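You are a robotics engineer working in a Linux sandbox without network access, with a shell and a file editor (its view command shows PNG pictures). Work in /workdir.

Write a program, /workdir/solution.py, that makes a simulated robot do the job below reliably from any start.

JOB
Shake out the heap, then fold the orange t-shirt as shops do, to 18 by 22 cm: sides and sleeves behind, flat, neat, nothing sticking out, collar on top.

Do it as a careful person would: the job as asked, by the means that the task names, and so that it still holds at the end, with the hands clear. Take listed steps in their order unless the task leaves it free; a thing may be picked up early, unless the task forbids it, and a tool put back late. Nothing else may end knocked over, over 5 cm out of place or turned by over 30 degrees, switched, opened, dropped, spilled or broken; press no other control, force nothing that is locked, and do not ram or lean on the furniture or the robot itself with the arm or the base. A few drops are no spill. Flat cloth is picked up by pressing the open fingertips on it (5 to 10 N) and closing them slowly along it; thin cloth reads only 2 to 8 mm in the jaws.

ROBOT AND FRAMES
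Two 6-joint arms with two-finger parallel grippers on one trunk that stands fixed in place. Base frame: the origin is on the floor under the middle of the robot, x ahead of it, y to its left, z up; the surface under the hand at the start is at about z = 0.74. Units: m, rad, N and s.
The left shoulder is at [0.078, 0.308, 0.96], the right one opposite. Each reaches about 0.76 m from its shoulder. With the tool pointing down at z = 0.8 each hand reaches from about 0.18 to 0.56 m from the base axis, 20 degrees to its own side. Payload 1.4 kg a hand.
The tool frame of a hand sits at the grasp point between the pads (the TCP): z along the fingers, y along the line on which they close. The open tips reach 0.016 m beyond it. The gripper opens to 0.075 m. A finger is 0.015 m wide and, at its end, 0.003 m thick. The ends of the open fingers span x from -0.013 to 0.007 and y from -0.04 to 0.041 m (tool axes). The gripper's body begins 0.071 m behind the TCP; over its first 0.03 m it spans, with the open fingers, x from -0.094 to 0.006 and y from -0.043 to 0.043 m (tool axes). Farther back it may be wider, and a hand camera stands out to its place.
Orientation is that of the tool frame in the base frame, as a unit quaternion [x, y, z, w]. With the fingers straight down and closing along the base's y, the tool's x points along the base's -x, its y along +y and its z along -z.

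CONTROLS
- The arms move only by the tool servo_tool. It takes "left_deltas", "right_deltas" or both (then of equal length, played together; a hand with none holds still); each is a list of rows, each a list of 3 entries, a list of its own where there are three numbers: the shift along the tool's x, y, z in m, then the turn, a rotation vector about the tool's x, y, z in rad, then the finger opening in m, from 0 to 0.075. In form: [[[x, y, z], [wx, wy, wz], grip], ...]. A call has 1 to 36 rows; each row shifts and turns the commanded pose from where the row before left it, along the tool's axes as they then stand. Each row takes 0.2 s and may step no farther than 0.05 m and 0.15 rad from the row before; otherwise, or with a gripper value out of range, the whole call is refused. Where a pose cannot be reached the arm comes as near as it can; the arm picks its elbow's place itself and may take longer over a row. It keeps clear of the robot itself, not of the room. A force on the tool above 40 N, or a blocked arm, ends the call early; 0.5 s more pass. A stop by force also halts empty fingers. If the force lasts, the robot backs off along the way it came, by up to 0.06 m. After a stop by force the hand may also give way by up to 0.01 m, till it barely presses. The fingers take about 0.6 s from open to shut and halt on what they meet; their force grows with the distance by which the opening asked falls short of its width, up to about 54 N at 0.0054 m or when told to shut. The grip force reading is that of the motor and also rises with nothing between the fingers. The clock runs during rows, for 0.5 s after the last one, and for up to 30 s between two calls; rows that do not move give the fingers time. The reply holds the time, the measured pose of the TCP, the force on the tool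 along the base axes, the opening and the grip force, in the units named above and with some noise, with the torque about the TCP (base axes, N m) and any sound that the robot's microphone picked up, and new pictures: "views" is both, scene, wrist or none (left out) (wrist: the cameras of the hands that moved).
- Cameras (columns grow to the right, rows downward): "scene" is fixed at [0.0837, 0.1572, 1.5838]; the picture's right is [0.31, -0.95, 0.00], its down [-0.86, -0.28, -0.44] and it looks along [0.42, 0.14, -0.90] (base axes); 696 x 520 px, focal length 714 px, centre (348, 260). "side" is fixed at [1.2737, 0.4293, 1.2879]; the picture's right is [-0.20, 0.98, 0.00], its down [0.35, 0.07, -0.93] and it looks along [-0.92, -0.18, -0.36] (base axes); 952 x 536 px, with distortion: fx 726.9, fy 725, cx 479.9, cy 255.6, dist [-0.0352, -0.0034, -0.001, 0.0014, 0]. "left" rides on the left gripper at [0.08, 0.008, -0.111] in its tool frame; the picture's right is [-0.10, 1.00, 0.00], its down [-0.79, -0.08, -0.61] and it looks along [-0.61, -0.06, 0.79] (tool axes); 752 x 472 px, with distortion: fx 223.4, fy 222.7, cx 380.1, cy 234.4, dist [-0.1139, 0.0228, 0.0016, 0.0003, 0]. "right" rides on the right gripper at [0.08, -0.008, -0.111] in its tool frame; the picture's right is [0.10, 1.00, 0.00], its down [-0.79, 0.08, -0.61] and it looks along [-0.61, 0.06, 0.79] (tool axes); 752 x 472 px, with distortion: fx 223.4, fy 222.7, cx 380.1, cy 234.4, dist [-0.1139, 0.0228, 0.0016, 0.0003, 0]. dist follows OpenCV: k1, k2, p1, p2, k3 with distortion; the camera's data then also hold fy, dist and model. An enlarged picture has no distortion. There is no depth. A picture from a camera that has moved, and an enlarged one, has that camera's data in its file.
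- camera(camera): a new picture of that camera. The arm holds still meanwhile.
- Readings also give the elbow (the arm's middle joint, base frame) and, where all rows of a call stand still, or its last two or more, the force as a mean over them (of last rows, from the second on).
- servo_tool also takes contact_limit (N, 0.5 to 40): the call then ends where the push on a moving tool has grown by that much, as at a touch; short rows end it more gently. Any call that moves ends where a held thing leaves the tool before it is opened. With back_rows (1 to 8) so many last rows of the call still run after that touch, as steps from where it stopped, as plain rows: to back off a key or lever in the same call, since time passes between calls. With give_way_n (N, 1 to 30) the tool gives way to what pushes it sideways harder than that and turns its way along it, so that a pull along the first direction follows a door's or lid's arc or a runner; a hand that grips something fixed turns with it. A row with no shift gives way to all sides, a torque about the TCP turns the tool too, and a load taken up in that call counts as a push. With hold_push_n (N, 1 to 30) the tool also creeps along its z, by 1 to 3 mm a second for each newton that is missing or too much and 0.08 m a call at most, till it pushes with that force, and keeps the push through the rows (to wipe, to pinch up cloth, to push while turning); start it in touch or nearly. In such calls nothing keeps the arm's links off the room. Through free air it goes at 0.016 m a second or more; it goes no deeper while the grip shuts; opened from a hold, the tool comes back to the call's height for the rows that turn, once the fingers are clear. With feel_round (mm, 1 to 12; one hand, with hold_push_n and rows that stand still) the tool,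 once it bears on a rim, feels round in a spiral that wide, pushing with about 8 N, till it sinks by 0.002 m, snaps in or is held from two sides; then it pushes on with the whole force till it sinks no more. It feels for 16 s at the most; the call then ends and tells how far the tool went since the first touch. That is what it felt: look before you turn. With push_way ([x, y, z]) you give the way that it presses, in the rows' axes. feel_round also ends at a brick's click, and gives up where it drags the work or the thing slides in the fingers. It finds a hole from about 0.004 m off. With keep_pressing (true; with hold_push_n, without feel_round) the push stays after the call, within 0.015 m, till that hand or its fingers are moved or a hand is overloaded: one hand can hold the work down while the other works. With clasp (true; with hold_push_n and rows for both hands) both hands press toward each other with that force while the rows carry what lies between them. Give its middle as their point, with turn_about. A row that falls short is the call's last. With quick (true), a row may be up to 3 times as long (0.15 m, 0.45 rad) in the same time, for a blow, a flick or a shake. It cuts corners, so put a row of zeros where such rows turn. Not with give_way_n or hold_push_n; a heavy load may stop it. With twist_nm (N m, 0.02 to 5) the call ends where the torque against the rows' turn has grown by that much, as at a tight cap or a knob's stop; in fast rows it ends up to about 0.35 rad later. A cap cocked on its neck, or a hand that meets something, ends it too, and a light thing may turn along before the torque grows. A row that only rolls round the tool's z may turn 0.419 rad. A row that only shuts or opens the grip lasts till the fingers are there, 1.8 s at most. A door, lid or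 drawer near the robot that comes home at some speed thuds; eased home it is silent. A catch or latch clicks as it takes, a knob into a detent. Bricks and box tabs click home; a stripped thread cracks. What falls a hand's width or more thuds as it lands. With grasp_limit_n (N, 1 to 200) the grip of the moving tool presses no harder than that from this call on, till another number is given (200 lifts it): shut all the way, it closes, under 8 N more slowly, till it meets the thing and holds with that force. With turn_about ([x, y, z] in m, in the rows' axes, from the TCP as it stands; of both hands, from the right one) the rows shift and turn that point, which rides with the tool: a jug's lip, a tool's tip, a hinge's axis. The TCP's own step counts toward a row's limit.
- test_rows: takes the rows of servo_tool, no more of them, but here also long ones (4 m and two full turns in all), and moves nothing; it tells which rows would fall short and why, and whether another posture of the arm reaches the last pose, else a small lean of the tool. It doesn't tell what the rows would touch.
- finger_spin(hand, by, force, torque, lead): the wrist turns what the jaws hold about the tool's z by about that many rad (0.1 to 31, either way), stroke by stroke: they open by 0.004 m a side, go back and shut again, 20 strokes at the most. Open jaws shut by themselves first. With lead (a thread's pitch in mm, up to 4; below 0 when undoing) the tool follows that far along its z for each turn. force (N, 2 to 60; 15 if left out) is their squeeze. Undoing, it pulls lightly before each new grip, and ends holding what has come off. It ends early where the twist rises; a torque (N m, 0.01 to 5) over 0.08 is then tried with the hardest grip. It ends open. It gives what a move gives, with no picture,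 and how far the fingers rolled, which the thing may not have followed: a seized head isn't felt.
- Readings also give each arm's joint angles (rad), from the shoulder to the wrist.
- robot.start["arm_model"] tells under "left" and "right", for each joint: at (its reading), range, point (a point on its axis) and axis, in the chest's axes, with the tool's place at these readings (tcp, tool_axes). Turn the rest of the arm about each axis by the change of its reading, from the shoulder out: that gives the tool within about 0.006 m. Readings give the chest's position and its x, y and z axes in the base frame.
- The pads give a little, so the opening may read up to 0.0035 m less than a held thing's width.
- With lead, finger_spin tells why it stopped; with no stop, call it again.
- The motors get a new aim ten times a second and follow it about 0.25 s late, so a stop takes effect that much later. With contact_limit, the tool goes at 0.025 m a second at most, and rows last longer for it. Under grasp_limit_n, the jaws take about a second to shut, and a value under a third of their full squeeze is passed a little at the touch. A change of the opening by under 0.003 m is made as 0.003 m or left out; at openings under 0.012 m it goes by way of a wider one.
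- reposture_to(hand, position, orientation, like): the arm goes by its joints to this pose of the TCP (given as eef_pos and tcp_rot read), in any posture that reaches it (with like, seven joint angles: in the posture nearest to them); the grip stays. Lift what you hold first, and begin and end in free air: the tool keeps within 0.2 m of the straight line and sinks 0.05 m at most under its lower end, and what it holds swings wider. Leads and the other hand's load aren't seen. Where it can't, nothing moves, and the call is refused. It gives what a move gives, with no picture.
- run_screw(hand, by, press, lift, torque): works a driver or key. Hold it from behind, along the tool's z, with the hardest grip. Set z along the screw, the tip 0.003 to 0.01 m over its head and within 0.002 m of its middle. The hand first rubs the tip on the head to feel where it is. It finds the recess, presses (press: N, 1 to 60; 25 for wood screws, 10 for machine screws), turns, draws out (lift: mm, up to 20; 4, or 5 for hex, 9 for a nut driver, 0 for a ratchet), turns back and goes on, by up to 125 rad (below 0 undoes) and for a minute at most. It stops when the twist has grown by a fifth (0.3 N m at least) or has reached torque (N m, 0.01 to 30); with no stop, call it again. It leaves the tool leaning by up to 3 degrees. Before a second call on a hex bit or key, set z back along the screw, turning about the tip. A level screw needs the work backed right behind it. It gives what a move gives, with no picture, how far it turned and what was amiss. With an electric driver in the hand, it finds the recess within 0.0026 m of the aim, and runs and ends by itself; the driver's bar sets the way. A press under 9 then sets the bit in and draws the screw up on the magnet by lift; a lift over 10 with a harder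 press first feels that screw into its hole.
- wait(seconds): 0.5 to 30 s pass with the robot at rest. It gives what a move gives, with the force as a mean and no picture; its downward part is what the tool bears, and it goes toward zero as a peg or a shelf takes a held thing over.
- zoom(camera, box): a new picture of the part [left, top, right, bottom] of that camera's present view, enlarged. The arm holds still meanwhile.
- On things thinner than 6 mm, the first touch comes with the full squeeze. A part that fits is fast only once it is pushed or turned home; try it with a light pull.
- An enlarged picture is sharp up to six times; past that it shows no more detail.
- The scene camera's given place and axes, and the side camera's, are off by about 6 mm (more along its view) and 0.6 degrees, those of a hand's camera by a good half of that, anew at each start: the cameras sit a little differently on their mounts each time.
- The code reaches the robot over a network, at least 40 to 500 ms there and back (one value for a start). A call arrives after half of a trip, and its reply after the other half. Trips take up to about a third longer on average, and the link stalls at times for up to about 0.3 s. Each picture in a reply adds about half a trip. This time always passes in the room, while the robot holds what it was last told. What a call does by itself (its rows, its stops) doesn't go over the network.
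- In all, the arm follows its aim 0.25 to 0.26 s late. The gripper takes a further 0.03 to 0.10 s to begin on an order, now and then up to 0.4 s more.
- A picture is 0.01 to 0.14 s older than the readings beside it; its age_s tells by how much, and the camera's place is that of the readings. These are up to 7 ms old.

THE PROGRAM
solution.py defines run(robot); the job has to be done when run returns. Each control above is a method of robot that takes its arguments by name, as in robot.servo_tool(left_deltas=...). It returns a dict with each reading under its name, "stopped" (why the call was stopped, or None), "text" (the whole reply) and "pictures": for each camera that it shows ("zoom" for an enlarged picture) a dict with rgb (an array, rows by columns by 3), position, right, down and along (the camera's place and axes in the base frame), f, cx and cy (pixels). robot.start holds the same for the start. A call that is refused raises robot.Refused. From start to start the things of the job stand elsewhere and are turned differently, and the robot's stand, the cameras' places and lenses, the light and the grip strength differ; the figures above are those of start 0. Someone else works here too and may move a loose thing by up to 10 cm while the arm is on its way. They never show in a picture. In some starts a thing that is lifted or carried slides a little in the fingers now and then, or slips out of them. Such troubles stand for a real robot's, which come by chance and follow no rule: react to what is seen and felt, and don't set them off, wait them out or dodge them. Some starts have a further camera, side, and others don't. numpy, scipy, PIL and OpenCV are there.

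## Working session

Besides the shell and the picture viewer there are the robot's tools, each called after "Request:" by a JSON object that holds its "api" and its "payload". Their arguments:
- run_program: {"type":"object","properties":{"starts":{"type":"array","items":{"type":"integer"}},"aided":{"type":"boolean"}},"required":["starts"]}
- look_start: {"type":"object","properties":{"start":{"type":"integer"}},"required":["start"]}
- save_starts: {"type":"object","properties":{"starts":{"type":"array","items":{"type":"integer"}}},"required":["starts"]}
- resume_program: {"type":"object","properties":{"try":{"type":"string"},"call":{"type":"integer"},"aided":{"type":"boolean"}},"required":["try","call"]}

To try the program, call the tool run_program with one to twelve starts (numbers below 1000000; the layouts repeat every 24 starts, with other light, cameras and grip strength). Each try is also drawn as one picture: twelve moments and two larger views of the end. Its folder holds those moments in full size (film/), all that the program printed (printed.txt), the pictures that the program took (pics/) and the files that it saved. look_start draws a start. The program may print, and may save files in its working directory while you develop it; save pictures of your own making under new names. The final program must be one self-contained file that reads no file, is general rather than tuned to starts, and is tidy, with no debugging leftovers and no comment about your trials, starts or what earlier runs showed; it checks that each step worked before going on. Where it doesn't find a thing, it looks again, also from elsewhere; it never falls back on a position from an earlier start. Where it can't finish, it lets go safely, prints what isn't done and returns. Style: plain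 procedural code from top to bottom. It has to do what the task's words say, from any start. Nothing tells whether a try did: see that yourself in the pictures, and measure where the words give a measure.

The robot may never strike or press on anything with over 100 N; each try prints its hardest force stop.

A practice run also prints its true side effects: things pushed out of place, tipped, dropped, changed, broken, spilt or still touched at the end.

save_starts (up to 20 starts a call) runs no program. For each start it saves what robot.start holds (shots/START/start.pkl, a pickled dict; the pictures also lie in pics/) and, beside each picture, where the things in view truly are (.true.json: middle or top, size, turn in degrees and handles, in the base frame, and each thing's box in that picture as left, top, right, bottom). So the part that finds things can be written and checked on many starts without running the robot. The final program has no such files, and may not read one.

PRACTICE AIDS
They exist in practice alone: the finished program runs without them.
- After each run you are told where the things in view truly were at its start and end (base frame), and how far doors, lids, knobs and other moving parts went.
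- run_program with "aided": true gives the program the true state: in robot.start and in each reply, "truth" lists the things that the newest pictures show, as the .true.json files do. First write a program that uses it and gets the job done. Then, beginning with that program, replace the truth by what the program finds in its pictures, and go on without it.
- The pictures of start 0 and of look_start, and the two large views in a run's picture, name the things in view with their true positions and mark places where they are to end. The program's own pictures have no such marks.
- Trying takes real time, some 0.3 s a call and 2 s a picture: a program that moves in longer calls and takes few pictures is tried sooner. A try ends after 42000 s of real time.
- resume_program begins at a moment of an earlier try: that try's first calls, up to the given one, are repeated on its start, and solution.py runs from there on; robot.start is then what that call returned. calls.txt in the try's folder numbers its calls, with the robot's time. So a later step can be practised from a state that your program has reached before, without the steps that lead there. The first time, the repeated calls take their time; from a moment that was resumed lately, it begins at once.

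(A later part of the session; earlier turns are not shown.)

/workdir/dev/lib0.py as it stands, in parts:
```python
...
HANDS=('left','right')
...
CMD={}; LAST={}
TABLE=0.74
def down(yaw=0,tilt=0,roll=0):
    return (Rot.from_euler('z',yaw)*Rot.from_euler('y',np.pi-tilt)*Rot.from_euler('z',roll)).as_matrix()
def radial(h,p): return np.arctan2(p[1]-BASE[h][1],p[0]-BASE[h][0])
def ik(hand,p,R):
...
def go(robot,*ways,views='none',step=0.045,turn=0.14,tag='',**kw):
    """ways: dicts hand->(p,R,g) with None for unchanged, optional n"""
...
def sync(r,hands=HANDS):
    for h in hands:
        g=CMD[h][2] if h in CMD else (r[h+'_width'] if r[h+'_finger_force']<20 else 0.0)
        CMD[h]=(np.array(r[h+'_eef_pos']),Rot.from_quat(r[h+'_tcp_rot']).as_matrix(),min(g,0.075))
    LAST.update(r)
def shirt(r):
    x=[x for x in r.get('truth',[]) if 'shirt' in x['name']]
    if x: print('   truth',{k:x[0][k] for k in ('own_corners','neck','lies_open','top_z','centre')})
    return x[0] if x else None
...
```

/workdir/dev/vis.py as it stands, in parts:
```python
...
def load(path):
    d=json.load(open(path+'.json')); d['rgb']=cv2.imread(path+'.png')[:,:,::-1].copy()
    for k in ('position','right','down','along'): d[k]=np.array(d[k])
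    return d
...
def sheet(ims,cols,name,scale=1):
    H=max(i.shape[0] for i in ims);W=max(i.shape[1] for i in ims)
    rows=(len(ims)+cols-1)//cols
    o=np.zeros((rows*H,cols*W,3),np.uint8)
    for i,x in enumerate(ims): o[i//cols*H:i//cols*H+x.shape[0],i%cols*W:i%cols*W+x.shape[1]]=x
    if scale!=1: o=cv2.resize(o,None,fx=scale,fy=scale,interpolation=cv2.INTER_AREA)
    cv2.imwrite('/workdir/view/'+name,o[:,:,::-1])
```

```bash
cd /workdir/runs; for i in 0 1 2; do ls -l --time-style=full-iso 005_start$i/{solution.py,printed.txt,film.png}; done; cut -c1-260 005_start0/printed.txt | head -60;  cut -c1-260 005_start2/printed.txt | head -20; head -50 005_start1/printed.txt | cut -c1-200
```

```text
-rw-r--r-- 1 agent agent 1354196 1970-01-01 00:00:00.000000000 +0000 005_start0/film.png
-rw-r--r-- 1 agent agent    6048 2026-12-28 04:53:21.391878888 +0000 005_start0/printed.txt
-rw-r--r-- 1 agent agent    7683 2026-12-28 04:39:54.931742226 +0000 005_start0/solution.py
-rw-r--r-- 1 agent agent 1462235 1970-01-01 00:00:00.000000000 +0000 005_start1/film.png
-rw-r--r-- 1 agent agent    7374 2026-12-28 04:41:58.239853920 +0000 005_start1/printed.txt
-rw-r--r-- 1 agent agent    7683 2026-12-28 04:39:56.802372684 +0000 005_start1/solution.py
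-rw-r--r-- 1 agent agent 1328873 1970-01-01 00:00:00.000000000 +0000 005_start2/film.png
-rw-r--r-- 1 agent agent    3967 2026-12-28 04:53:14.415878633 +0000 005_start2/printed.txt
-rw-r--r-- 1 agent agent    7683 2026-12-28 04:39:54.747106447 +0000 005_start2/solution.py
   truth {'own_corners': [[0.496, 0.355, 0.741], [0.424, 0.346, 0.741], [0.368, 0.449, 0.741], [0.472, 0.274, 0.741]], 'neck': [0.333, 0.373, 0.745], 'lies_open': 0.2, 'top_z': 0.851, 'centre': [0.417, 0.351, 0.772]}
[] rows 17 t 10.6 real 136.2  
     left [0.417 0.351 0.81 ] err [-0.0041 -0.0019 -0.0009] [-0.    -0.006  0.002] F [-0.2, 0.4, -0.1] 0.0067 24.4
     right [ 0.24 -0.13  1.  ] err [0.0001 0.0001 0.0018] [-0.002  0.002 -0.005] F [-0.9, 0.4, 0.0] 0.0751 0.1
   !! reach left [0.417 0.351 1.   ] -0.014651490686109048 [ 0.1265  0.5505  1.0404  1.5507 -0.      0.1265]
[] rows 14 t 14.2 real 62.8  
     left [0.38 0.1  1.25] err [ 0.0003  0.0024 -0.0035] [0.007 0.025 0.009] F [-2.4, 2.9, -7.3] 0.0067 23.6
[shake] rows 6 t 16.0 real 28.5  
     left [0.38 0.1  1.25] err [ 0.0022  0.003  -0.0056] [0.    0.008 0.008] F [-1.6, 0.8, -3.2] 0.0067 24.2
   truth {'own_corners': [[0.481, 0.104, 1.135], [0.431, 0.072, 1.158], [0.359, 0.134, 0.973], [0.482, 0.081, 1.04]], 'neck': [0.414, 0.072, 1.018], 'lies_open': 0.11, 'top_z': 1.271, 'centre': [0.413, 0.08, 1.139]}
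   truth {'own_corners': [[0.479, 0.107, 1.134], [0.43, 0.073, 1.158], [0.353, 0.137, 0.974], [0.481, 0.088, 1.04]], 'neck': [0.409, 0.078, 1.018], 'lies_open': 0.11, 'top_z': 1.271, 'centre': [0.41, 0.082, 1.139]}
   truth {'own_corners': [[0.479, 0.107, 1.134], [0.431, 0.073, 1.158], [0.353, 0.134, 0.973], [0.477, 0.09, 1.04]], 'neck': [0.415, 0.083, 1.018], 'lies_open': 0.11, 'top_z': 1.271, 'centre': [0.412, 0.083, 1.139]}
   truth {'own_corners': [[0.48, 0.105, 1.134], [0.431, 0.072, 1.158], [0.359, 0.134, 0.973], [0.484, 0.082, 1.04]], 'neck': [0.413, 0.073, 1.018], 'lies_open': 0.11, 'top_z': 1.271, 'centre': [0.412, 0.08, 1.139]}
   truth {'own_corners': [[0.479, 0.105, 1.133], [0.43, 0.072, 1.158], [0.354, 0.136, 0.973], [0.478, 0.086, 1.039]], 'neck': [0.412, 0.078, 1.018], 'lies_open': 0.11, 'top_z': 1.271, 'centre': [0.411, 0.081, 1.139]}
   truth {'own_corners': [[0.479, 0.107, 1.134], [0.431, 0.073, 1.158], [0.354, 0.133, 0.973], [0.481, 0.089, 1.041]], 'neck': [0.415, 0.08, 1.018], 'lies_open': 0.11, 'top_z': 1.271, 'centre': [0.412, 0.082, 1.139]}
[pre] rows 5 t 18.9 real 30.2  
     right [0.3097 0.0678 0.9986] err [-0.0007 -0.0041 -0.0012] [-0.01   0.002 -0.002] F [-0.9, -3.8, -1.8] 0.0751 0.1
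[in] rows 2 t 20.0 real 25.1  
     right [0.3568 0.1371 0.9842] err [-0.0033 -0.0021  0.0018] [-0.007 -0.    -0.   ] F [-1.8, -2.2, 0.0] 0.0751 0.1
[close] rows 3 t 21.9 real 33.7  
     right [0.3568 0.1371 0.9842] err [-0.0023  0.0001  0.0017] [-0.002  0.001 -0.001] F [1.0, -0.6, -0.2] 0.0 41.5
[] rows 15 t 26.1 real 49.0  
     left [0.24 0.3  1.  ] err [-0.0002  0.003   0.0005] [0.014 0.002 0.002] F [0.7, -0.7, -0.7] 0.0748 0.0
     right [0.38 0.02 1.4 ] err [-0.0015 -0.0031  0.0018] [-0.    -0.003  0.003] F [0.4, 0.9, 0.3] 0.0 41.4
[shake] rows 6 t 27.9 real 5.2  
     right [0.38 0.02 1.4 ] err [ 0.0008 -0.0035  0.0006] [-0.    -0.003 -0.003] F [-2.3, -1.6, -3.2] 0.0 41.6
[] rows 3 t 29.2 real 1.9  
     right [0.38 0.02 1.4 ] err [-0.0008 -0.0044  0.0035] [ 0.003 -0.007 -0.002] F [-2.0, -1.0, -2.3] 0.0 41.2
   truth {'own_corners': [[0.491, 0.108, 0.741], [0.443, 0.072, 0.741], [0.345, 0.156, 0.741], [0.499, 0.056, 0.741]], 'neck': [0.405, 0.072, 0.743], 'lies_open': 0.2, 'top_z': 0.814, 'centre': [0.43, 0.083, 0.764]}
   truth {'own_corners': [[0.491, 0.108, 0.741], [0.443, 0.072, 0.741], [0.345, 0.156, 0.741], [0.499, 0.056, 0.741]], 'neck': [0.405, 0.072, 0.743], 'lies_open': 0.2, 'top_z': 0.814, 'centre': [0.43, 0.083, 0.764]}
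   truth {'own_corners': [[0.491, 0.108, 0.741], [0.443, 0.072, 0.741], [0.345, 0.156, 0.741], [0.499, 0.056, 0.741]], 'neck': [0.405, 0.072, 0.743], 'lies_open': 0.2, 'top_z': 0.814, 'centre': [0.43, 0.083, 0.764]}
   !! reach left [0.4316 0.0934 0.7744] -0.0591245811882648 [-0.5073  0.8571  2.5796 -1.5951  0.     -0.    ]
[pre] rows 9 t 32.4 real 36.3 stopped in row 9 (left hand): the force on the tool passed its limit at 40 N (the readings are from after the stop); the commanded pose is now the measured one ['stops so far: 1, the hardest at 40 N', 'stopped in row 9 (left hand)
     left [0.4316 0.0934 0.7744] err [-0.0174  0.0247  0.0308] [ 0.015  0.015 -0.018] F [0.6, -0.1, 2.2] 0.0748 0.1
[in] rows 3 t 33.4 real 31.5 stopped in row 2 (left hand): the force on the tool passed its limit at 50 N (the readings are from after the stop); the commanded pose is now the measured one ['stops so far: 2, the hardest at 50 N', 'stopped in row 2 (left hand):
     left [0.5032 0.0537 0.7517] err [-0.0875  0.0641  0.05  ] [ 0.033  0.029 -0.013] F [-1.1, -0.3, 2.8] 0.0748 0.0
[close] rows 3 t 39.9 real 220.6  ['stops so far: 2, the hardest at 50 N']
     left [0.4157 0.1178 0.8017] err [ 0.     -0.0001  0.0001] [-0.    -0.002  0.   ] F [0.1, 0.3, 2.3] 0.0064 19.5
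[] rows 11 t 42.8 real 80.2  ['stops so far: 2, the hardest at 50 N']
     left [0.4  0.32 1.25] err [-0.0009 -0.0031 -0.0014] [-0.001 -0.007 -0.015] F [0.5, 0.7, -0.3] 0.0064 19.8
     right [ 0.4  -0.15  1.25] err [ 0.0003 -0.0022  0.0049] [ 0.006 -0.012 -0.005] F [0.6, 0.0, 1.2] 0.0 41.9
   truth {'own_corners': [[0.428, 0.358, 1.067], [0.404, 0.317, 1.117], [0.29, 0.365, 1.027], [0.473, 0.336, 0.956]], 'neck': [0.403, 0.311, 0.979], 'lies_open': 0.13, 'top_z': 1.26, 'centre': [0.403, 0.313, 1.109]}
   truth {'own_corners': [[0.429, 0.359, 1.067], [0.404, 0.318, 1.117], [0.288, 0.372, 1.03], [0.473, 0.345, 0.957]], 'neck': [0.4, 0.316, 0.979], 'lies_open': 0.13, 'top_z': 1.26, 'centre': [0.403, 0.315, 1.109]}
   truth {'own_corners': [[0.428, 0.358, 1.066], [0.404, 0.317, 1.117], [0.292, 0.372, 1.028], [0.465, 0.343, 0.956]], 'neck': [0.401, 0.311, 0.979], 'lies_open': 0.13, 'top_z': 1.26, 'centre': [0.403, 0.314, 1.109]}
   truth {'own_corners': [[0.294, 0.365, 0.741], [0.366, 0.374, 0.741], [0.422, 0.271, 0.741], [0.318, 0.446, 0.741]], 'neck': [0.457, 0.347, 0.745], 'lies_open': 0.21, 'top_z': 0.851, 'centre': [0.373, 0.369, 0.772]}
[] rows 17 t 5.4 real 42.3  
     left [0.373 0.369 0.81 ] err [-0.0006  0.001   0.0006] [ 0.006 -0.002  0.002] F [0.9, -0.6, 0.0] 0.0059 55.8
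     right [ 0.24 -0.13  1.  ] err [-0.0001 -0.0003 -0.0004] [ 0.003  0.005 -0.003] F [-0.7, -0.2, 0.1] 0.075 0.0
[] rows 13 t 8.6 real 59.4  
     left [0.34 0.08 1.2 ] err [-0.0014  0.0029 -0.0047] [0.008 0.015 0.01 ] F [-1.4, 1.6, -5.7] 0.0056 55.9
[shake] rows 6 t 10.3 real 28.2  
     left [0.34 0.08 1.2 ] err [-0.0024  0.0016 -0.0037] [0.001 0.006 0.009] F [-0.9, 1.8, -3.6] 0.0056 55.8
[] rows 14 t 13.8 real 62.4  
     left [0.34 0.4  0.79] err [-0.0005 -0.0032  0.0009] [-0.007 -0.005 -0.017] F [-1.2, -1.3, 0.6] 0.0056 56.2
   truth {'own_corners': [[0.266, 0.252, 0.751], [0.321, 0.309, 0.76], [0.357, 0.207, 0.793], [0.283, 0.175, 0.742]], 'neck': [0.346, 0.189, 0.775], 'lies_open': 0.27, 'top_z': 0.818, 'centre': [0.339, 0.307, 0.761]}
   truth {'own_corners': [[0.266, 0.252, 0.751], [0.321, 0.309, 0.76], [0.357, 0.207, 0.793], [0.283, 0.175, 0.742]], 'neck': [0.346, 0.189, 0.775], 'lies_open': 0.27, 'top_z': 0.818, 'centre': [0.339, 0.307, 0.761]}
   truth {'own_corners': [[0.266, 0.252, 0.751], [0.321, 0.309, 0.76], [0.357, 0.207, 0.793], [0.283, 0.175, 0.742]], 'neck': [0.346, 0.189, 0.775], 'lies_open': 0.27, 'top_z': 0.818, 'centre': [0.339, 0.307, 0.761]}
[above] rows 9 t 16.7 real 48.4  
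     right [0.281  0.1857 0.8153] err [-0.0004 -0.0033 -0.0003] [-0.002  0.001 -0.005] F [-2.2, -5.9, -0.8] 0.0499 0.0
[press] rows 4 t 18.1 real 31.5  
     right [0.281  0.1857 0.7493] err [0.0012 0.0027 0.0141] [ 0.017 -0.006 -0.003] F [-0.2, -1.3, 2.6] 0.0499 0.1
[close] rows 5 t 25.4 real 218.4  
     right [0.281  0.1857 0.7493] err [0.0002 0.0062 0.0141] [ 0.029 -0.004  0.001] F [-0.3, -2.4, 3.0] 0.0037 21.0
   !! reach right [0.281  0.1857 0.8993] -0.09628748731167147 [ 1.1437  1.2105  0.2439  1.3872 -0.      0.    ]
   truth {'own_corners': [[0.294, 0.265, 0.741], [0.366, 0.274, 0.741], [0.422, 0.171, 0.741], [0.318, 0.346, 0.741]], 'neck': [0.457, 0.247, 0.745], 'lies_open': 0.21, 'top_z': 0.851, 'centre': [0.37
[] rows 8 t 2.3 real 6.0  
     left [0.2  0.55 0.98] err [-0.0011 -0.0011 -0.0008] [ 0.005  0.003 -0.015] F [-0.2, -2.2, 0.1] 0.0751 0.0
     right [ 0.3  -0.05  0.8 ] err [0.0006 0.0024 0.0031] [ 0.007 -0.006 -0.003] F [2.0, 2.8, 0.1] 0.0751 0.1
[above] rows 2 t 3.9 real 3.5  
     right [ 0.3   -0.05   0.876] err [-0.0016  0.0006 -0.0035] [-0.002  0.006 -0.   ] F [-3.0, -3.1, -0.2] 0.0497 0.1
[dz 0.015] rows 3 t 5.6 real 2.3  
     right [ 0.3   -0.05   0.771] err [0.0014 0.0006 0.0036] [ 0.007 -0.006 -0.   ] F [-0.1, 0.0, 1.5] 0.0497 0.1
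[dz 0.005] rows 1 t 6.7 real 1.7  
     right [ 0.3   -0.05   0.761] err [0.0004 0.0013 0.0024] [ 0.003 -0.003  0.004] F [2.1, 2.5, -0.8] 0.0497 0.2
[dz 0.0] rows 1 t 7.7 real 1.5  
     right [ 0.3   -0.05   0.756] err [ 0.0006 -0.0001  0.0029] [ 0.003 -0.003 -0.   ] F [-2.1, -2.6, 0.2] 0.0497 0.1
[dz -0.005] rows 1 t 8.7 real 1.7  
     right [ 0.3   -0.05   0.751] err [0.0007 0.0008 0.0062] [ 0.003 -0.003  0.002] F [0.5, 0.0, 3.9] 0.0497 0.1
[dz -0.01] rows 1 t 9.6 real 2.7  
     right [ 0.3   -0.05   0.746] err [0.0007 0.0008 0.0109] [ 0.003 -0.003  0.002] F [-1.5, -1.0, 4.5] 0.0497 0.0
[dz -0.015] rows 1 t 10.8 real 2.0  
     right [ 0.3   -0.05   0.741] err [0.0004 0.0011 0.0155] [ 0.003 -0.003  0.002] F [-0.5, -1.8, 9.3] 0.0497 0.1
[dz -0.02] rows 1 t 11.8 real 1.7  
     right [ 0.3   -0.05   0.736] err [0.001  0.0004 0.0202] [ 0.005 -0.002  0.002] F [-0.7, -1.7, 9.8] 0.0497 0.0
[] rows 4 t 13.8 real 2.7  
     right [ 0.3   -0.05   0.876] err [-0.0019 -0.0028 -0.0044] [-0.006  0.008  0.004] F [-0.3, 0.4, -2.3] 0.0497 0.1
[above] rows 4 t 15.3 real 7.0  
     right [0.1984 0.0955 0.8753] err [ 0.0011 -0.0027  0.0011] [-0.004  0.006 -0.01 ] F [-2.5, -3.1, -0.7] 0.0497 0.1
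[dz 0.015] rows 3 t 16.6 real 2.1  
     right [0.1984 0.0955 0.7703] err [0.0002 0.0019 0.0791] [ 0.004  0.001 -0.005] F [0.2, 1.4, 1.7] 0.0497 0.1
[dz 0.005] rows 1 t 17.6 real 1.5  
     right [0.1984 0.0955 0.7603] err [0.0007 0.0018 0.0893] [ 0.006  0.002 -0.006] F [-0.4, 0.2, 0.2] 0.0497 0.0
[dz 0.0] rows 1 t 18.6 real 1.5  
     right [0.1984 0.0955 0.7553] err [0.0007 0.0018 0.0943] [ 0.006  0.002 -0.006] F [0.3, -0.5, 1.1] 0.0497 0.2
[dz -0.005] rows 1 t 19.6 real 1.3  
     right [0.1984 0.0955 0.7503] err [0.0007 0.0018 0.0992] [ 0.006  0.002 -0.006] F [0.0, 0.4, 0.1] 0.0497 0.0
[dz -0.01] rows 1 t 20.6 real 2.7  
     right [0.1984 0.0955 0.7453] err [0.0007 0.0017 0.1042] [ 0.006  0.002 -0.005] F [-0.1, 0.5, 0.6] 0.0497 0.1
[dz -0.015] rows 1 t 21.7 real 1.8  
     right [0.1984 0.0955 0.7403] err [0.0007 0.0017 0.1092] [ 0.006  0.002 -0.005] F [0.3, 0.5, 1.0] 0.0497 0.1
[dz -0.02] rows 1 t 22.7 real 1.5  
     right [0.1984 0.0955 0.7353] err [0.0007 0.0017 0.1141] [ 0.006  0.002 -0.005] F [-0.5, 0.4, 0.7] 0.0497 0.0
[] rows 4 t 24.7 real 2.4  
     right [0.1984 0.0955 0.8753] err [ 0.0012 -0.0004  0.1066] [-0.005  0.006 -0.003] F [-0.9, -4.0, -2.2] 0.0497 0.0
[above] rows 7 t 26.9 real 4.8  
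     right [ 0.4123 -0.0847  0.8732] err [-0.0008  0.0003  0.1107] [-0.008 -0.001 -0.   ] F [-3.2, -1.1, -1.0] 0.0497 0.1
[dz 0.015] rows 3 t 28.6 real 2.0  
     right [ 0.4123 -0.0847  0.7682] err [ 0.0008 -0.0001  0.1134] [-0.004 -0.006 -0.003] F [0.2, 0.3, 1.5] 0.0497 0.0
[dz 0.005] rows 1 t 29.6 real 1.3  
     right [ 0.4123 -0.0847  0.7582] err [0.0001 0.     0.1124] [-0.006 -0.005 -0.004] F [-1.9, -1.4, 0.7] 0.0497 0.1
[dz 0.0] rows 1 t 30.5 real 1.2  
     right [ 0.4123 -0.0847  0.7532] err [ 0.0005 -0.0001  0.1127] [-0.004 -0.004 -0.004] F [-1.5, 0.3, 0.6] 0.0497 0.0
[dz -0.005] rows 1 t 31.6 real 1.2  
     right [ 0.4123 -0.0847  0.7482] err [0.0003 0.     0.1134] [-0.004 -0.004 -0.004] F [0.5, 0.1, 0.5] 0.0497 0.0
```

View /workdir/runs/005_start2/film.png

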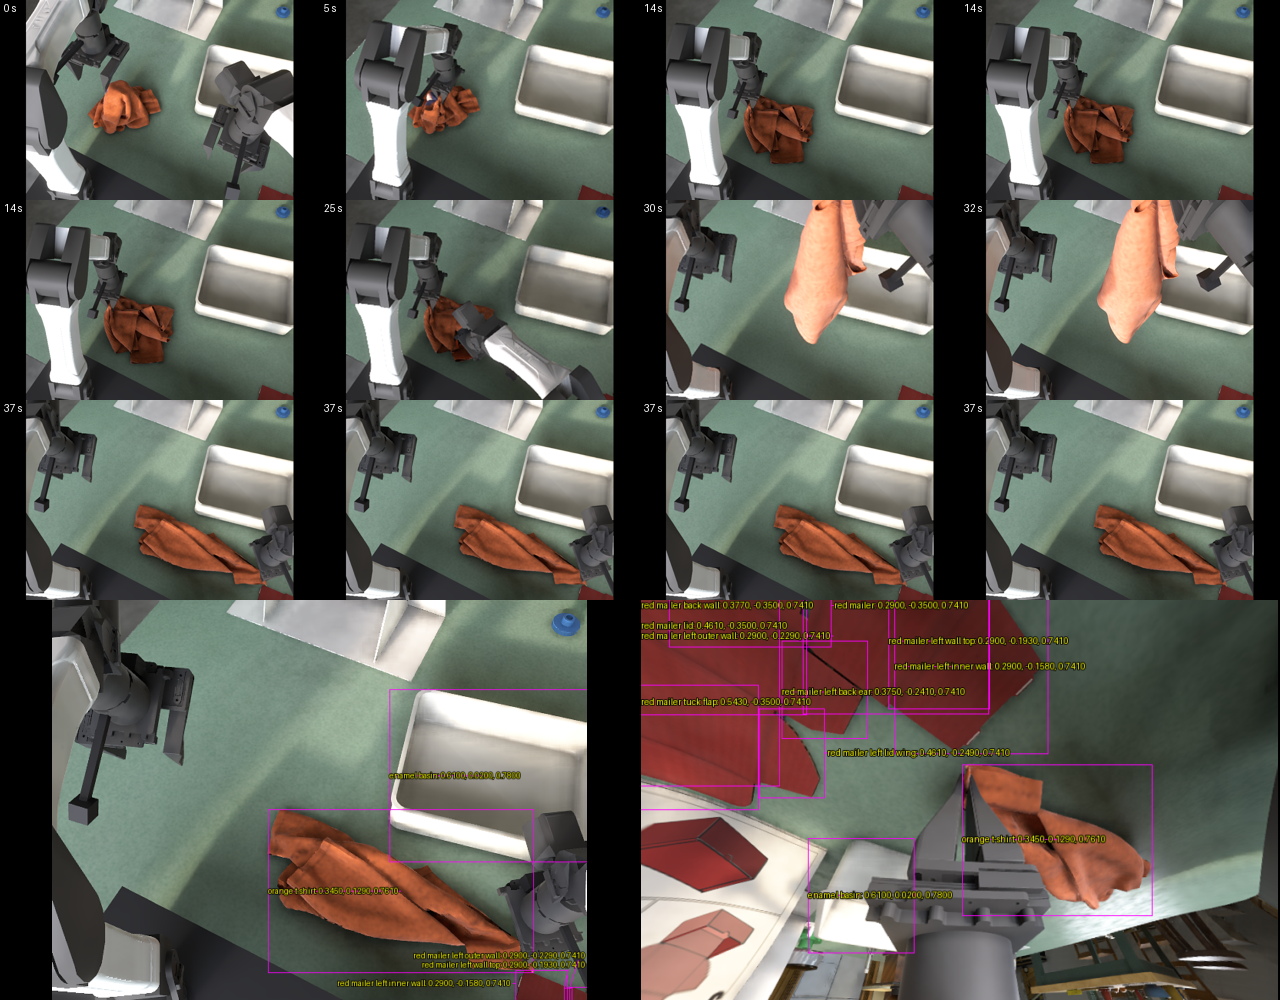

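```bash
cd /workdir/dev; ls ../runs/005_start2/pics ../runs/005_start0/pics | grep png | tr '\n' ' '; cat ../runs/005_start2/calls.txt | tr '\n' ';'; python3 - <<'E'
from vis import *
import glob
fs=sorted(glob.glob('../runs/005_start2/pics/*.png'))
fs=[f for f in fs if 'side' not in f][3:]
ims=[]
for f in fs:
    im=load(f[:-4])['rgb']; cv2.putText(im,f.split('/')[-1],(5,25),0,0.8,(255,255,0),2); ims.append(im)
sheet(ims,4,'a.png',0.65)
fs=sorted(glob.glob('../runs/005_start0/pics/*.png'))[4:16]
ims=[]
for f in fs:
    im=load(f[:-4])['rgb']; cv2.putText(im,f.split('/')[-1],(5,25),0,0.8,(255,255,0),2); ims.append(im)
sheet(ims,4,'b.png',0.5)
E
```

```text
000_left.png 000_right.png 000_scene.png 000_side.png 006_side.png 007_scene.png 008_left.png 009_right.png 010_side.png 011_scene.png 012_left.png 013_right.png 014_right.png 015_right.png 016_right.png 021_side.png 022_scene.png 023_left.png 024_right.png 025_left.png 026_left.png 027_left.png 029_left.png 029_right.png 029_scene.png 030_side.png 031_scene.png 032_left.png 033_right.png 000_left.png 000_right.png 000_scene.png 000_side.png 005_left.png 005_scene.png 006_side.png 007_scene.png 008_left.png 009_right.png 010_right.png 011_right.png 012_right.png 017_side.png 018_scene.png 019_left.png 020_right.png 021_right.png 021_scene.png 022_side.png 023_scene.png 024_left.png 025_right.png 1 5.4 s servo_tool;2 8.6 s servo_tool;3 10.3 s servo_tool;4 13.8 s servo_tool;5 14.0 s camera;6 14.1 s camera;7 14.2 s camera;8 14.3 s camera;9 16.7 s servo_tool;10 18.1 s servo_tool;11 25.4 s servo_tool;12 30.4 s servo_tool;13 32.1 s servo_tool;14 32.2 s camera;15 32.3 s camera;16 32.4 s camera;17 32.5 s camera;18 36.7 s servo_tool;19 36.8 s camera;20 36.9 s camera;21 37.0 s camera;22 37.1 s camera;
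```

View /workdir/view/a.png

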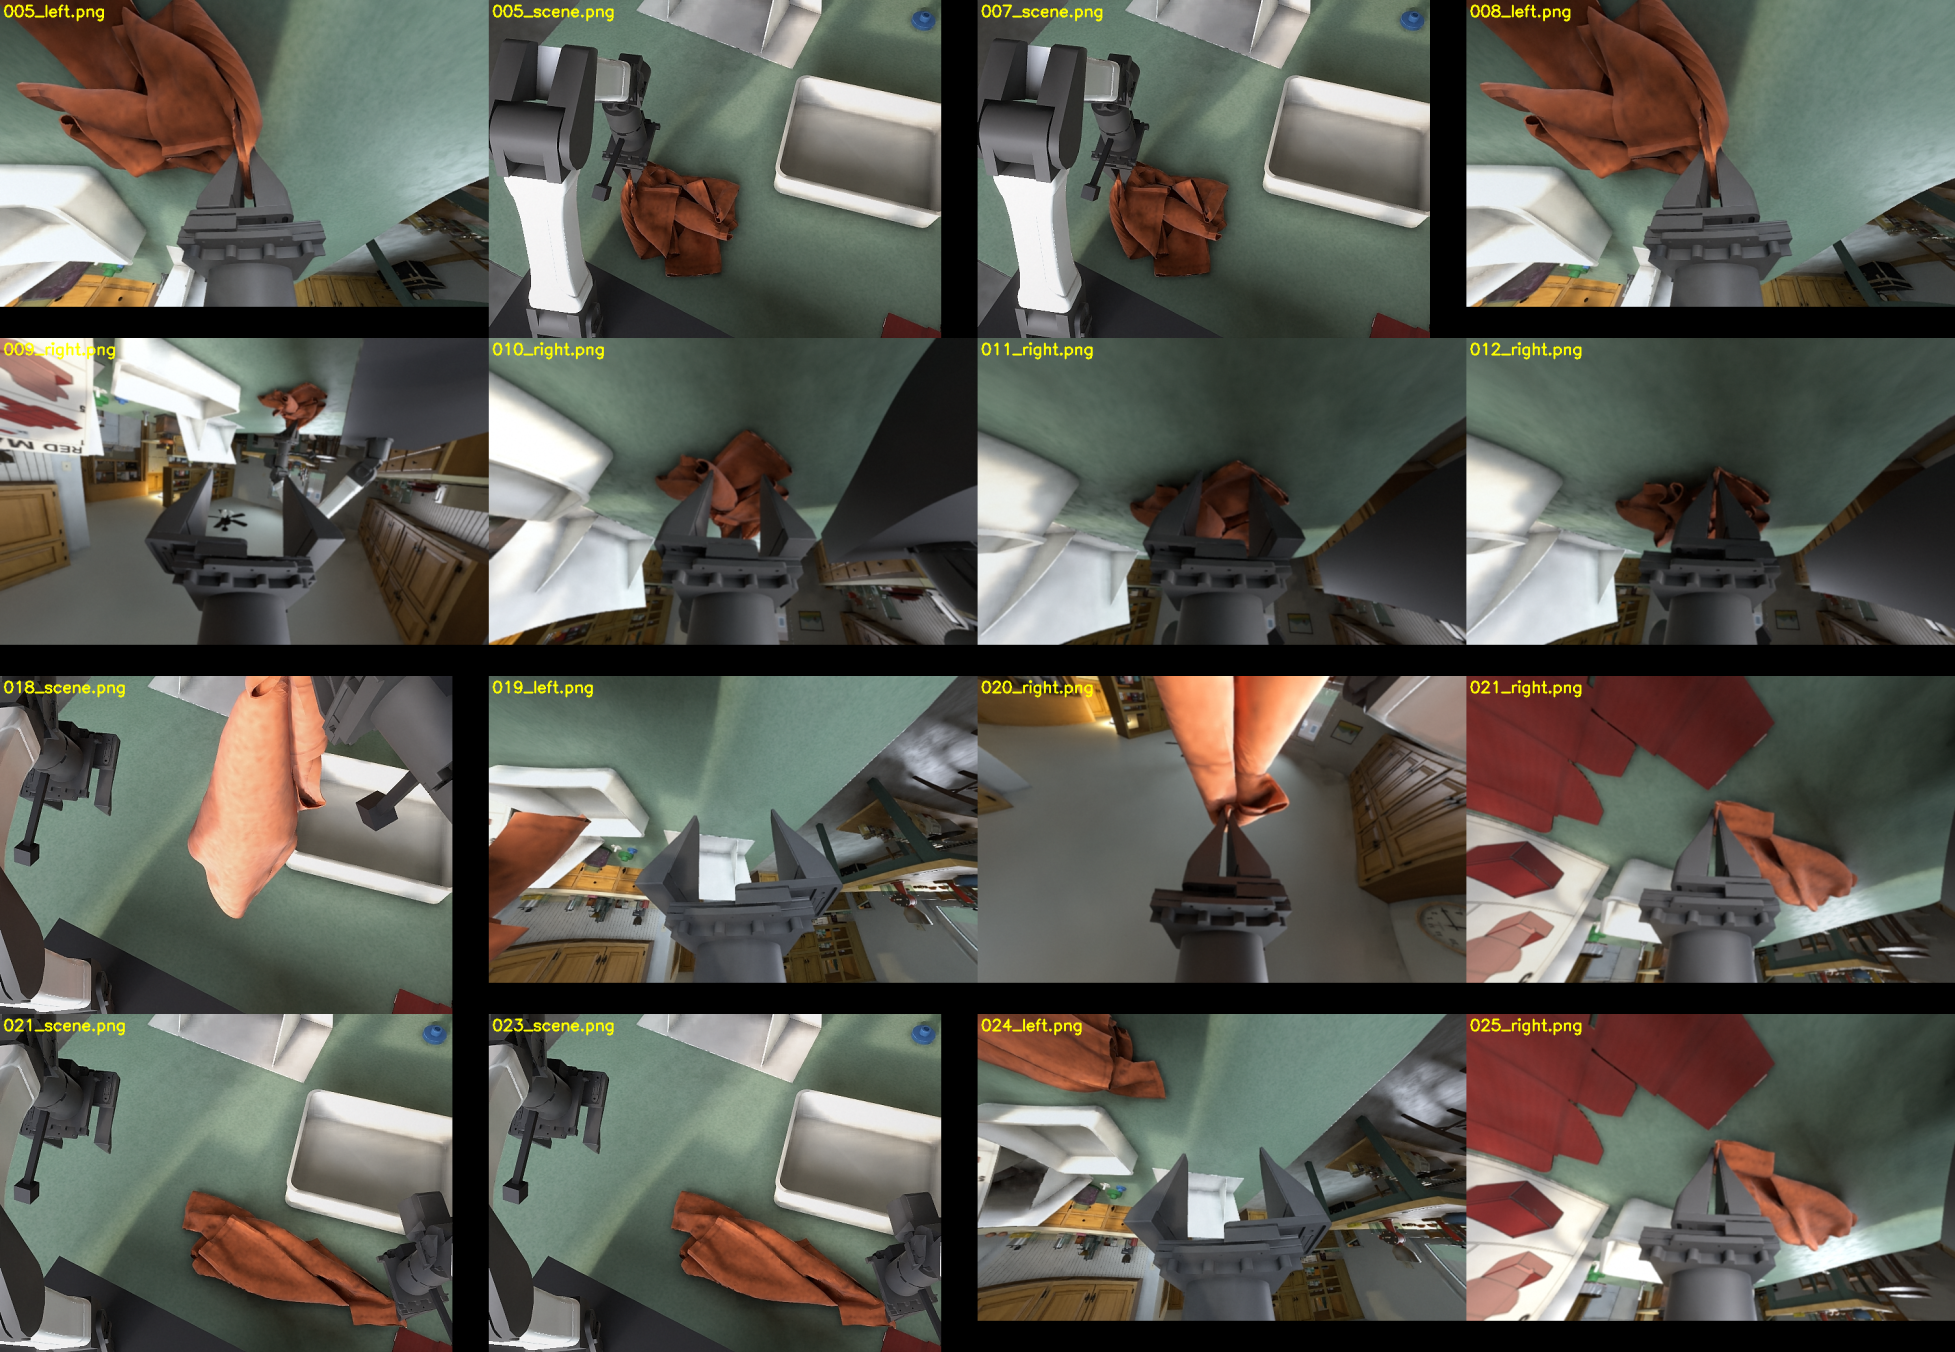

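View /workdir/view/b.png

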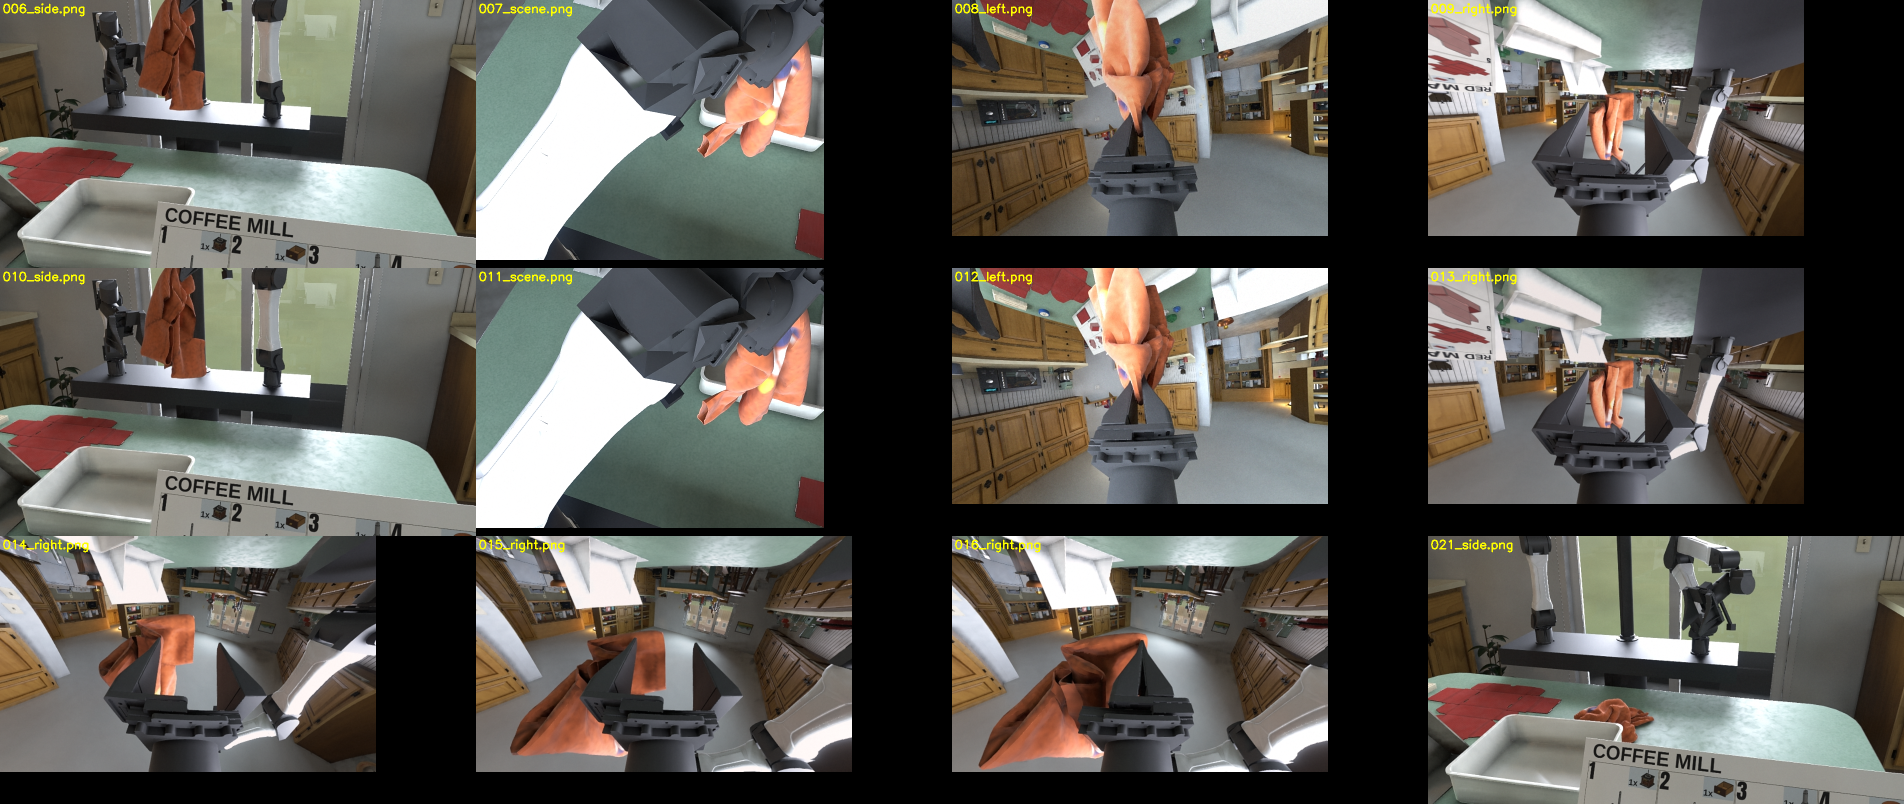

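```bash
cd /workdir/dev; cat > exp3.py <<'E'
def best(h,p,tilts,yaw=None):
    yaw=radial(h,p) if yaw is None else yaw
    for t in tilts:
        if ik(h,np.array(p),down(yaw,t))[0]>0.05: return down(yaw,t)
    print('no pose',h,p); return down(yaw,tilts[0])
def see(robot,cams=('side','scene','left','right')):
    for c in cams:
        r=robot.camera(camera=c)
    return shirt(r)
def pinch(robot,h,xy,R,g=0.05,depth=0.012):
    p=np.array([xy[0],xy[1],TABLE])-0.016*R[:,2]
    go(robot,{h:(p+[0,0,0.06],R,g)},tag='above',views='wrist')
    go(robot,{h:(p+[0,0,0.01],R,g)},{h:(p-[0,0,depth],R,g),'n':2},tag='press',views='wrist')
    go(robot,{h:(None,None,0.0),'n':1},tag='close',views='wrist')
def run(robot):
    r=robot.wait(seconds=0.5); sync(r); CMD['right']=CMD['right'][:2]+(0.0,)
    pinch(robot,'left',(0.395,0.295),down(0,0),0.04)
    Rl=down(-0.6,0.9);Rr=down(0.6,0.9)
    go(robot,{'left':([0.38,0.29,0.9],down(0,0.3),None),'right':([0.36,-0.10,0.9],down(0.6,0.3),None)},{'left':([0.38,0.285,1.18],Rl,None),'right':([0.38,-0.115,1.18],Rr,None)},views='both'); see(robot,('side','scene'))
    ways=[]
    for k in range(2): ways+=[{h:(CMD[h][0]-[0,0,0.08],None,None) for h in HANDS},{h:(CMD[h][0],None,None) for h in HANDS}]
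    go(robot,*ways,step=0.14,quick=True,tag='shake'); see(robot,('side','scene'))
    go(robot,{'left':([0.21,0.33,1.12],down(-0.6,0.7),None),'right':([0.21,-0.07,1.12],down(0.8,0.7),None)},{'left':([0.22,0.33,1.02],down(-0.3,0.4),None),'right':([0.22,-0.07,1.02],down(0.8,0.4),None)},{'left':([0.44,0.33,0.79],down(0,0),None),'right':([0.44,-0.07,0.79],down(0.5,0.1),None)},{'left':([0.48,0.33,0.765],down(0,0),None),'right':([0.47,-0.07,0.765],down(0.5,0.2),None)},views='both',step=0.035)
    see(robot,('side','scene'))
    go(robot,{'left':(None,None,0.04),'right':(None,None,0.04)},{'left':([0.48,0.35,0.85],None,None),'right':([0.45,-0.09,0.85],None,None)},{'left':([0.4,0.45,1.05],down(0.3,0.5),0.075),'right':([0.35,-0.1,1.05],down(0.6,0.5),0.075)},views='both')
    see(robot,('side','scene'))
    robot.zoom(camera='scene',box=[200,220,600,520])
    robot.zoom(camera='scene',box=[380,320,580,470])
E
cat lib0.py exp3.py > ../solution.py
```

```text
(no output)
```

Request:
{"api": "resume_program", "payload": {"try": "005_start2", "call": 18, "aided": true}}

```text
start 2: the program ran to its end; ended at 51 s after 18 calls; force stops 0; side effects: none; picture: runs/006_start2/film.png
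truly, at the start (base frame, m): orange t-shirt middle [0.373, 0.369, 0.772], its own corners (two of the hem, then the upper outer ends) [[0.294, 0.365, 0.741], [0.366, 0.374, 0.741], [0.422, 0.271, 0.741], [0.318, 0.446, 0.741]], the middle of its top edge [0.457, 0.347, 0.745], 21% lying open; red mailer left inner wall middle [0.29, -0.158, 0.741], turned to 0.0 degrees (shut 90.0, open 0.0); red mailer left wall top middle [0.29, -0.193, 0.741], turned to 0.0 degrees (shut 90.0, open 0.0); red mailer left outer wall middle [0.29, -0.229, 0.741], turned to -0.0 degrees (shut 90.0, open 0.0); red mailer left front ear middle [0.205, -0.241, 0.741], turned to -0.0 degrees (shut 90.0, open 0.0); red mailer left back ear middle [0.375, -0.241, 0.741], turned to 0.0 degrees (shut 90.0, open 0.0); enamel basin middle [0.61, 0.02, 0.78], turned -79.0 degrees; red mailer left lid wing middle [0.461, -0.249, 0.741], turned to 0.0 degrees (shut 90.0, open 0.0); red mailer middle [0.29, -0.35, 0.741], turned -90.0 degrees; red mailer front wall middle [0.204, -0.35, 0.741], turned to 0.0 degrees (shut 90.0, open 0.0)
truly, at the end (base frame, m): orange t-shirt middle [0.272, 0.124, 0.759], its own corners (two of the hem, then the upper outer ends) [[0.269, -0.02, 0.742], [0.275, 0.252, 0.743], [0.292, 0.345, 0.754], [0.255, -0.108, 0.749]], the middle of its top edge [0.345, 0.12, 0.743], 29% lying open; red mailer left inner wall middle [0.29, -0.158, 0.741], turned to 0.0 degrees (shut 90.0, open 0.0); red mailer left wall top middle [0.29, -0.193, 0.741], turned to 0.0 degrees (shut 90.0, open 0.0); red mailer left front ear middle [0.205, -0.241, 0.741], turned to -0.0 degrees (shut 90.0, open 0.0); red mailer left outer wall middle [0.29, -0.229, 0.741], turned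 to -0.0 degrees (shut 90.0, open 0.0)
truly, parts that move: red mailer left inner wall turns from 90 (shut) to 0 (open) degrees: 0 at the start, 0 to 0 on the way, 0 at the end; red mailer left wall top turns from 90 (shut) to 0 (open) degrees: 0 at the start, 0 to 0 on the way, 0 at the end; red mailer left outer wall turns from 90 (shut) to 0 (open) degrees: -0 at the start, -0 to -0 on the way, -0 at the end; red mailer left front ear turns from 90 (shut) to 0 (open) degrees: -0 at the start, -0 to -0 on the way, -0 at the end; red mailer left back ear turns from 90 (shut) to 0 (open) degrees: 0 at the start, 0 to 0 on the way, 0 at the end; red mailer left lid wing turns from 90 (shut) to 0 (open) degrees: 0 at the start, 0 to 0 on the way, 0 at the end; red mailer front wall turns from 90 (shut) to 0 (open) degrees: 0 at the start, 0 to 0 on the way, 0 at the end; red mailer back wall turns from 90 (shut) to 0 (open) degrees: -0 at the start, -0 to -0 on the way, -0 at the end
[above] rows 6 t 39.6 real 39.1  
     left [0.395 0.295 0.816] err [0.     0.0019 0.004 ] [ 0.006 -0.014 -0.006] F [0.2, 0.6, 0.4] 0.04 0.1
[press] rows 4 t 41.0 real 27.3  
     left [0.395 0.295 0.744] err [0.0009 0.0018 0.0129] [ 0.006 -0.01  -0.004] F [-3.2, 0.3, 5.4] 0.04 0.1
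[close] rows 1 t 43.1 real 56.1  
     left [0.395 0.295 0.744] err [0.0014 0.0018 0.0133] [ 0.008 -0.006 -0.004] F [-1.0, -0.2, 6.2] 0.0037 56.0
[] rows 11 t 45.9 real 94.9  
     left [0.38  0.285 1.18 ] err [-0.0048 -0.0003  0.0006] [0.    0.009 0.008] F [-1.6, -2.5, -3.7] 0.0037 56.1
     right [ 0.38  -0.115  1.18 ] err [ 0.0012  0.0032 -0.0089] [-0.017  0.022 -0.001] F [-2.5, -0.3, -4.0] 0.0037 20.3
   truth {'own_corners': [[0.385, -0.061, 0.846], [0.352, 0.234, 0.839], [0.393, 0.272, 1.17], [0.377, -0.112, 1.16]], 'neck': [0.433, 0.09, 1.054], 'lies_open': 0.21, 'top_z': 1.182, 'centre': [0.384, 0.093, 1.041]}
[shake] rows 4 t 47.6 real 34.4  
     left [0.38  0.285 1.18 ] err [-0.0031  0.      0.0047] [ 0.001 -0.002  0.008] F [-1.2, -2.8, -2.1] 0.0037 55.7
     right [ 0.38  -0.115  1.18 ] err [-0.0002  0.0049 -0.0053] [-0.009  0.007  0.006] F [-1.2, -1.4, -1.8] 0.0037 20.3
   truth {'own_corners': [[0.383, -0.06, 0.85], [0.381, 0.237, 0.842], [0.393, 0.272, 1.174], [0.376, -0.112, 1.164]], 'neck': [0.443, 0.089, 1.06], 'lies_open': 0.21, 'top_z': 1.187, 'centre': [0.39, 0.094, 1.045]}
   !! reach left [0.21 0.33 1.12] -0.207865601081618 [ 0.6732 -0.4856  1.6412  1.7439 -0.6635  1.1894]
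[] rows 22 t 49.4 real 47.5  
     left [0.48  0.33  0.765] err [-0.2163 -0.0149  0.3781] [-0.22  -0.742 -0.566] F [0.9, 0.0, 1.5] 0.0037 56.2
     right [ 0.47  -0.07   0.765] err [-0.2273 -0.0049  0.3616] [ 0.303 -0.427  0.256] F [0.2, -0.2, -2.2] 0.0037 20.6
   truth {'own_corners': [[0.24, -0.014, 0.794], [0.265, 0.284, 0.799], [0.281, 0.299, 1.131], [0.236, -0.076, 1.114]], 'neck': [0.301, 0.123, 0.997], 'lies_open': 0.19, 'top_z': 1.145, 'centre': [0.261, 0.132, 0.993]}
[] rows 9 t 50.9 real 32.7  
     left [0.4  0.45 1.05] err [-0.1375 -0.1355  0.0929] [-0.036 -0.276 -0.893] F [0.3, -1.1, -0.9] 0.0397 0.1
     right [ 0.35 -0.1   1.05] err [-0.1287 -0.0013  0.1055] [ 0.135 -0.177  0.164] F [1.0, -1.1, -2.2] 0.0397 0.1
   truth {'own_corners': [[0.269, -0.02, 0.742], [0.275, 0.252, 0.743], [0.292, 0.345, 0.754], [0.255, -0.108, 0.749]], 'neck': [0.345, 0.12, 0.743], 'lies_open': 0.29, 'top_z': 0.792, 'centre': [0.272, 0.124, 0.759]}
```

```bash
cd /workdir/runs; ls; cut -c1-250 006*/printed.txt
```

```text
002_start1
004_start0
005_start0
005_start1
005_start2
006_start2
[above] rows 6 t 39.6 real 39.1  
     left [0.395 0.295 0.816] err [0.     0.0019 0.004 ] [ 0.006 -0.014 -0.006] F [0.2, 0.6, 0.4] 0.04 0.1
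[press] rows 4 t 41.0 real 27.3  
     left [0.395 0.295 0.744] err [0.0009 0.0018 0.0129] [ 0.006 -0.01  -0.004] F [-3.2, 0.3, 5.4] 0.04 0.1
[close] rows 1 t 43.1 real 56.1  
     left [0.395 0.295 0.744] err [0.0014 0.0018 0.0133] [ 0.008 -0.006 -0.004] F [-1.0, -0.2, 6.2] 0.0037 56.0
[] rows 11 t 45.9 real 94.9  
     left [0.38  0.285 1.18 ] err [-0.0048 -0.0003  0.0006] [0.    0.009 0.008] F [-1.6, -2.5, -3.7] 0.0037 56.1
     right [ 0.38  -0.115  1.18 ] err [ 0.0012  0.0032 -0.0089] [-0.017  0.022 -0.001] F [-2.5, -0.3, -4.0] 0.0037 20.3
   truth {'own_corners': [[0.385, -0.061, 0.846], [0.352, 0.234, 0.839], [0.393, 0.272, 1.17], [0.377, -0.112, 1.16]], 'neck': [0.433, 0.09, 1.054], 'lies_open': 0.21, 'top_z': 1.182, 'centre': [0.384, 0.093, 1.041]}
[shake] rows 4 t 47.6 real 34.4  
     left [0.38  0.285 1.18 ] err [-0.0031  0.      0.0047] [ 0.001 -0.002  0.008] F [-1.2, -2.8, -2.1] 0.0037 55.7
     right [ 0.38  -0.115  1.18 ] err [-0.0002  0.0049 -0.0053] [-0.009  0.007  0.006] F [-1.2, -1.4, -1.8] 0.0037 20.3
   truth {'own_corners': [[0.383, -0.06, 0.85], [0.381, 0.237, 0.842], [0.393, 0.272, 1.174], [0.376, -0.112, 1.164]], 'neck': [0.443, 0.089, 1.06], 'lies_open': 0.21, 'top_z': 1.187, 'centre': [0.39, 0.094, 1.045]}
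   !! reach left [0.21 0.33 1.12] -0.207865601081618 [ 0.6732 -0.4856  1.6412  1.7439 -0.6635  1.1894]
[] rows 22 t 49.4 real 47.5  
     left [0.48  0.33  0.765] err [-0.2163 -0.0149  0.3781] [-0.22  -0.742 -0.566] F [0.9, 0.0, 1.5] 0.0037 56.2
     right [ 0.47  -0.07   0.765] err [-0.2273 -0.0049  0.3616] [ 0.303 -0.427  0.256] F [0.2, -0.2, -2.2] 0.0037 20.6
   truth {'own_corners': [[0.24, -0.014, 0.794], [0.265, 0.284, 0.799], [0.281, 0.299, 1.131], [0.236, -0.076, 1.114]], 'neck': [0.301, 0.123, 0.997], 'lies_open': 0.19, 'top_z': 1.145, 'centre': [0.261, 0.132, 0.993]}
[] rows 9 t 50.9 real 32.7  
     left [0.4  0.45 1.05] err [-0.1375 -0.1355  0.0929] [-0.036 -0.276 -0.893] F [0.3, -1.1, -0.9] 0.0397 0.1
     right [ 0.35 -0.1   1.05] err [-0.1287 -0.0013  0.1055] [ 0.135 -0.177  0.164] F [1.0, -1.1, -2.2] 0.0397 0.1
   truth {'own_corners': [[0.269, -0.02, 0.742], [0.275, 0.252, 0.743], [0.292, 0.345, 0.754], [0.255, -0.108, 0.749]], 'neck': [0.345, 0.12, 0.743], 'lies_open': 0.29, 'top_z': 0.792, 'centre': [0.272, 0.124, 0.759]}
```

```bash
cd /workdir/dev; ls ../runs/006_start2/pics | grep png | tr '\n' ' '; python3 - <<'E'
from vis import *
import glob
fs=sorted(glob.glob('../runs/006_start2/pics/*.png'))
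ims=[]
for f in fs:
    im=load(f[:-4])['rgb']; cv2.putText(im,f.split('/')[-1],(5,25),0,0.8,(255,255,0),2); ims.append(im)
sheet(ims[-21:-9],3,'a.png',0.68)
sheet(ims[-9:],3,'b.png',0.68)
E
```

```text
023_right.png 023_scene.png 025_left.png 026_left.png 027_left.png 029_left.png 029_right.png 029_scene.png 030_side.png 031_scene.png 033_side.png 034_scene.png 035_left.png 035_right.png 035_scene.png 036_side.png 037_scene.png 038_left.png 038_right.png 038_scene.png 039_side.png 040_scene.png 041_zoom.png 042_zoom.png 
```

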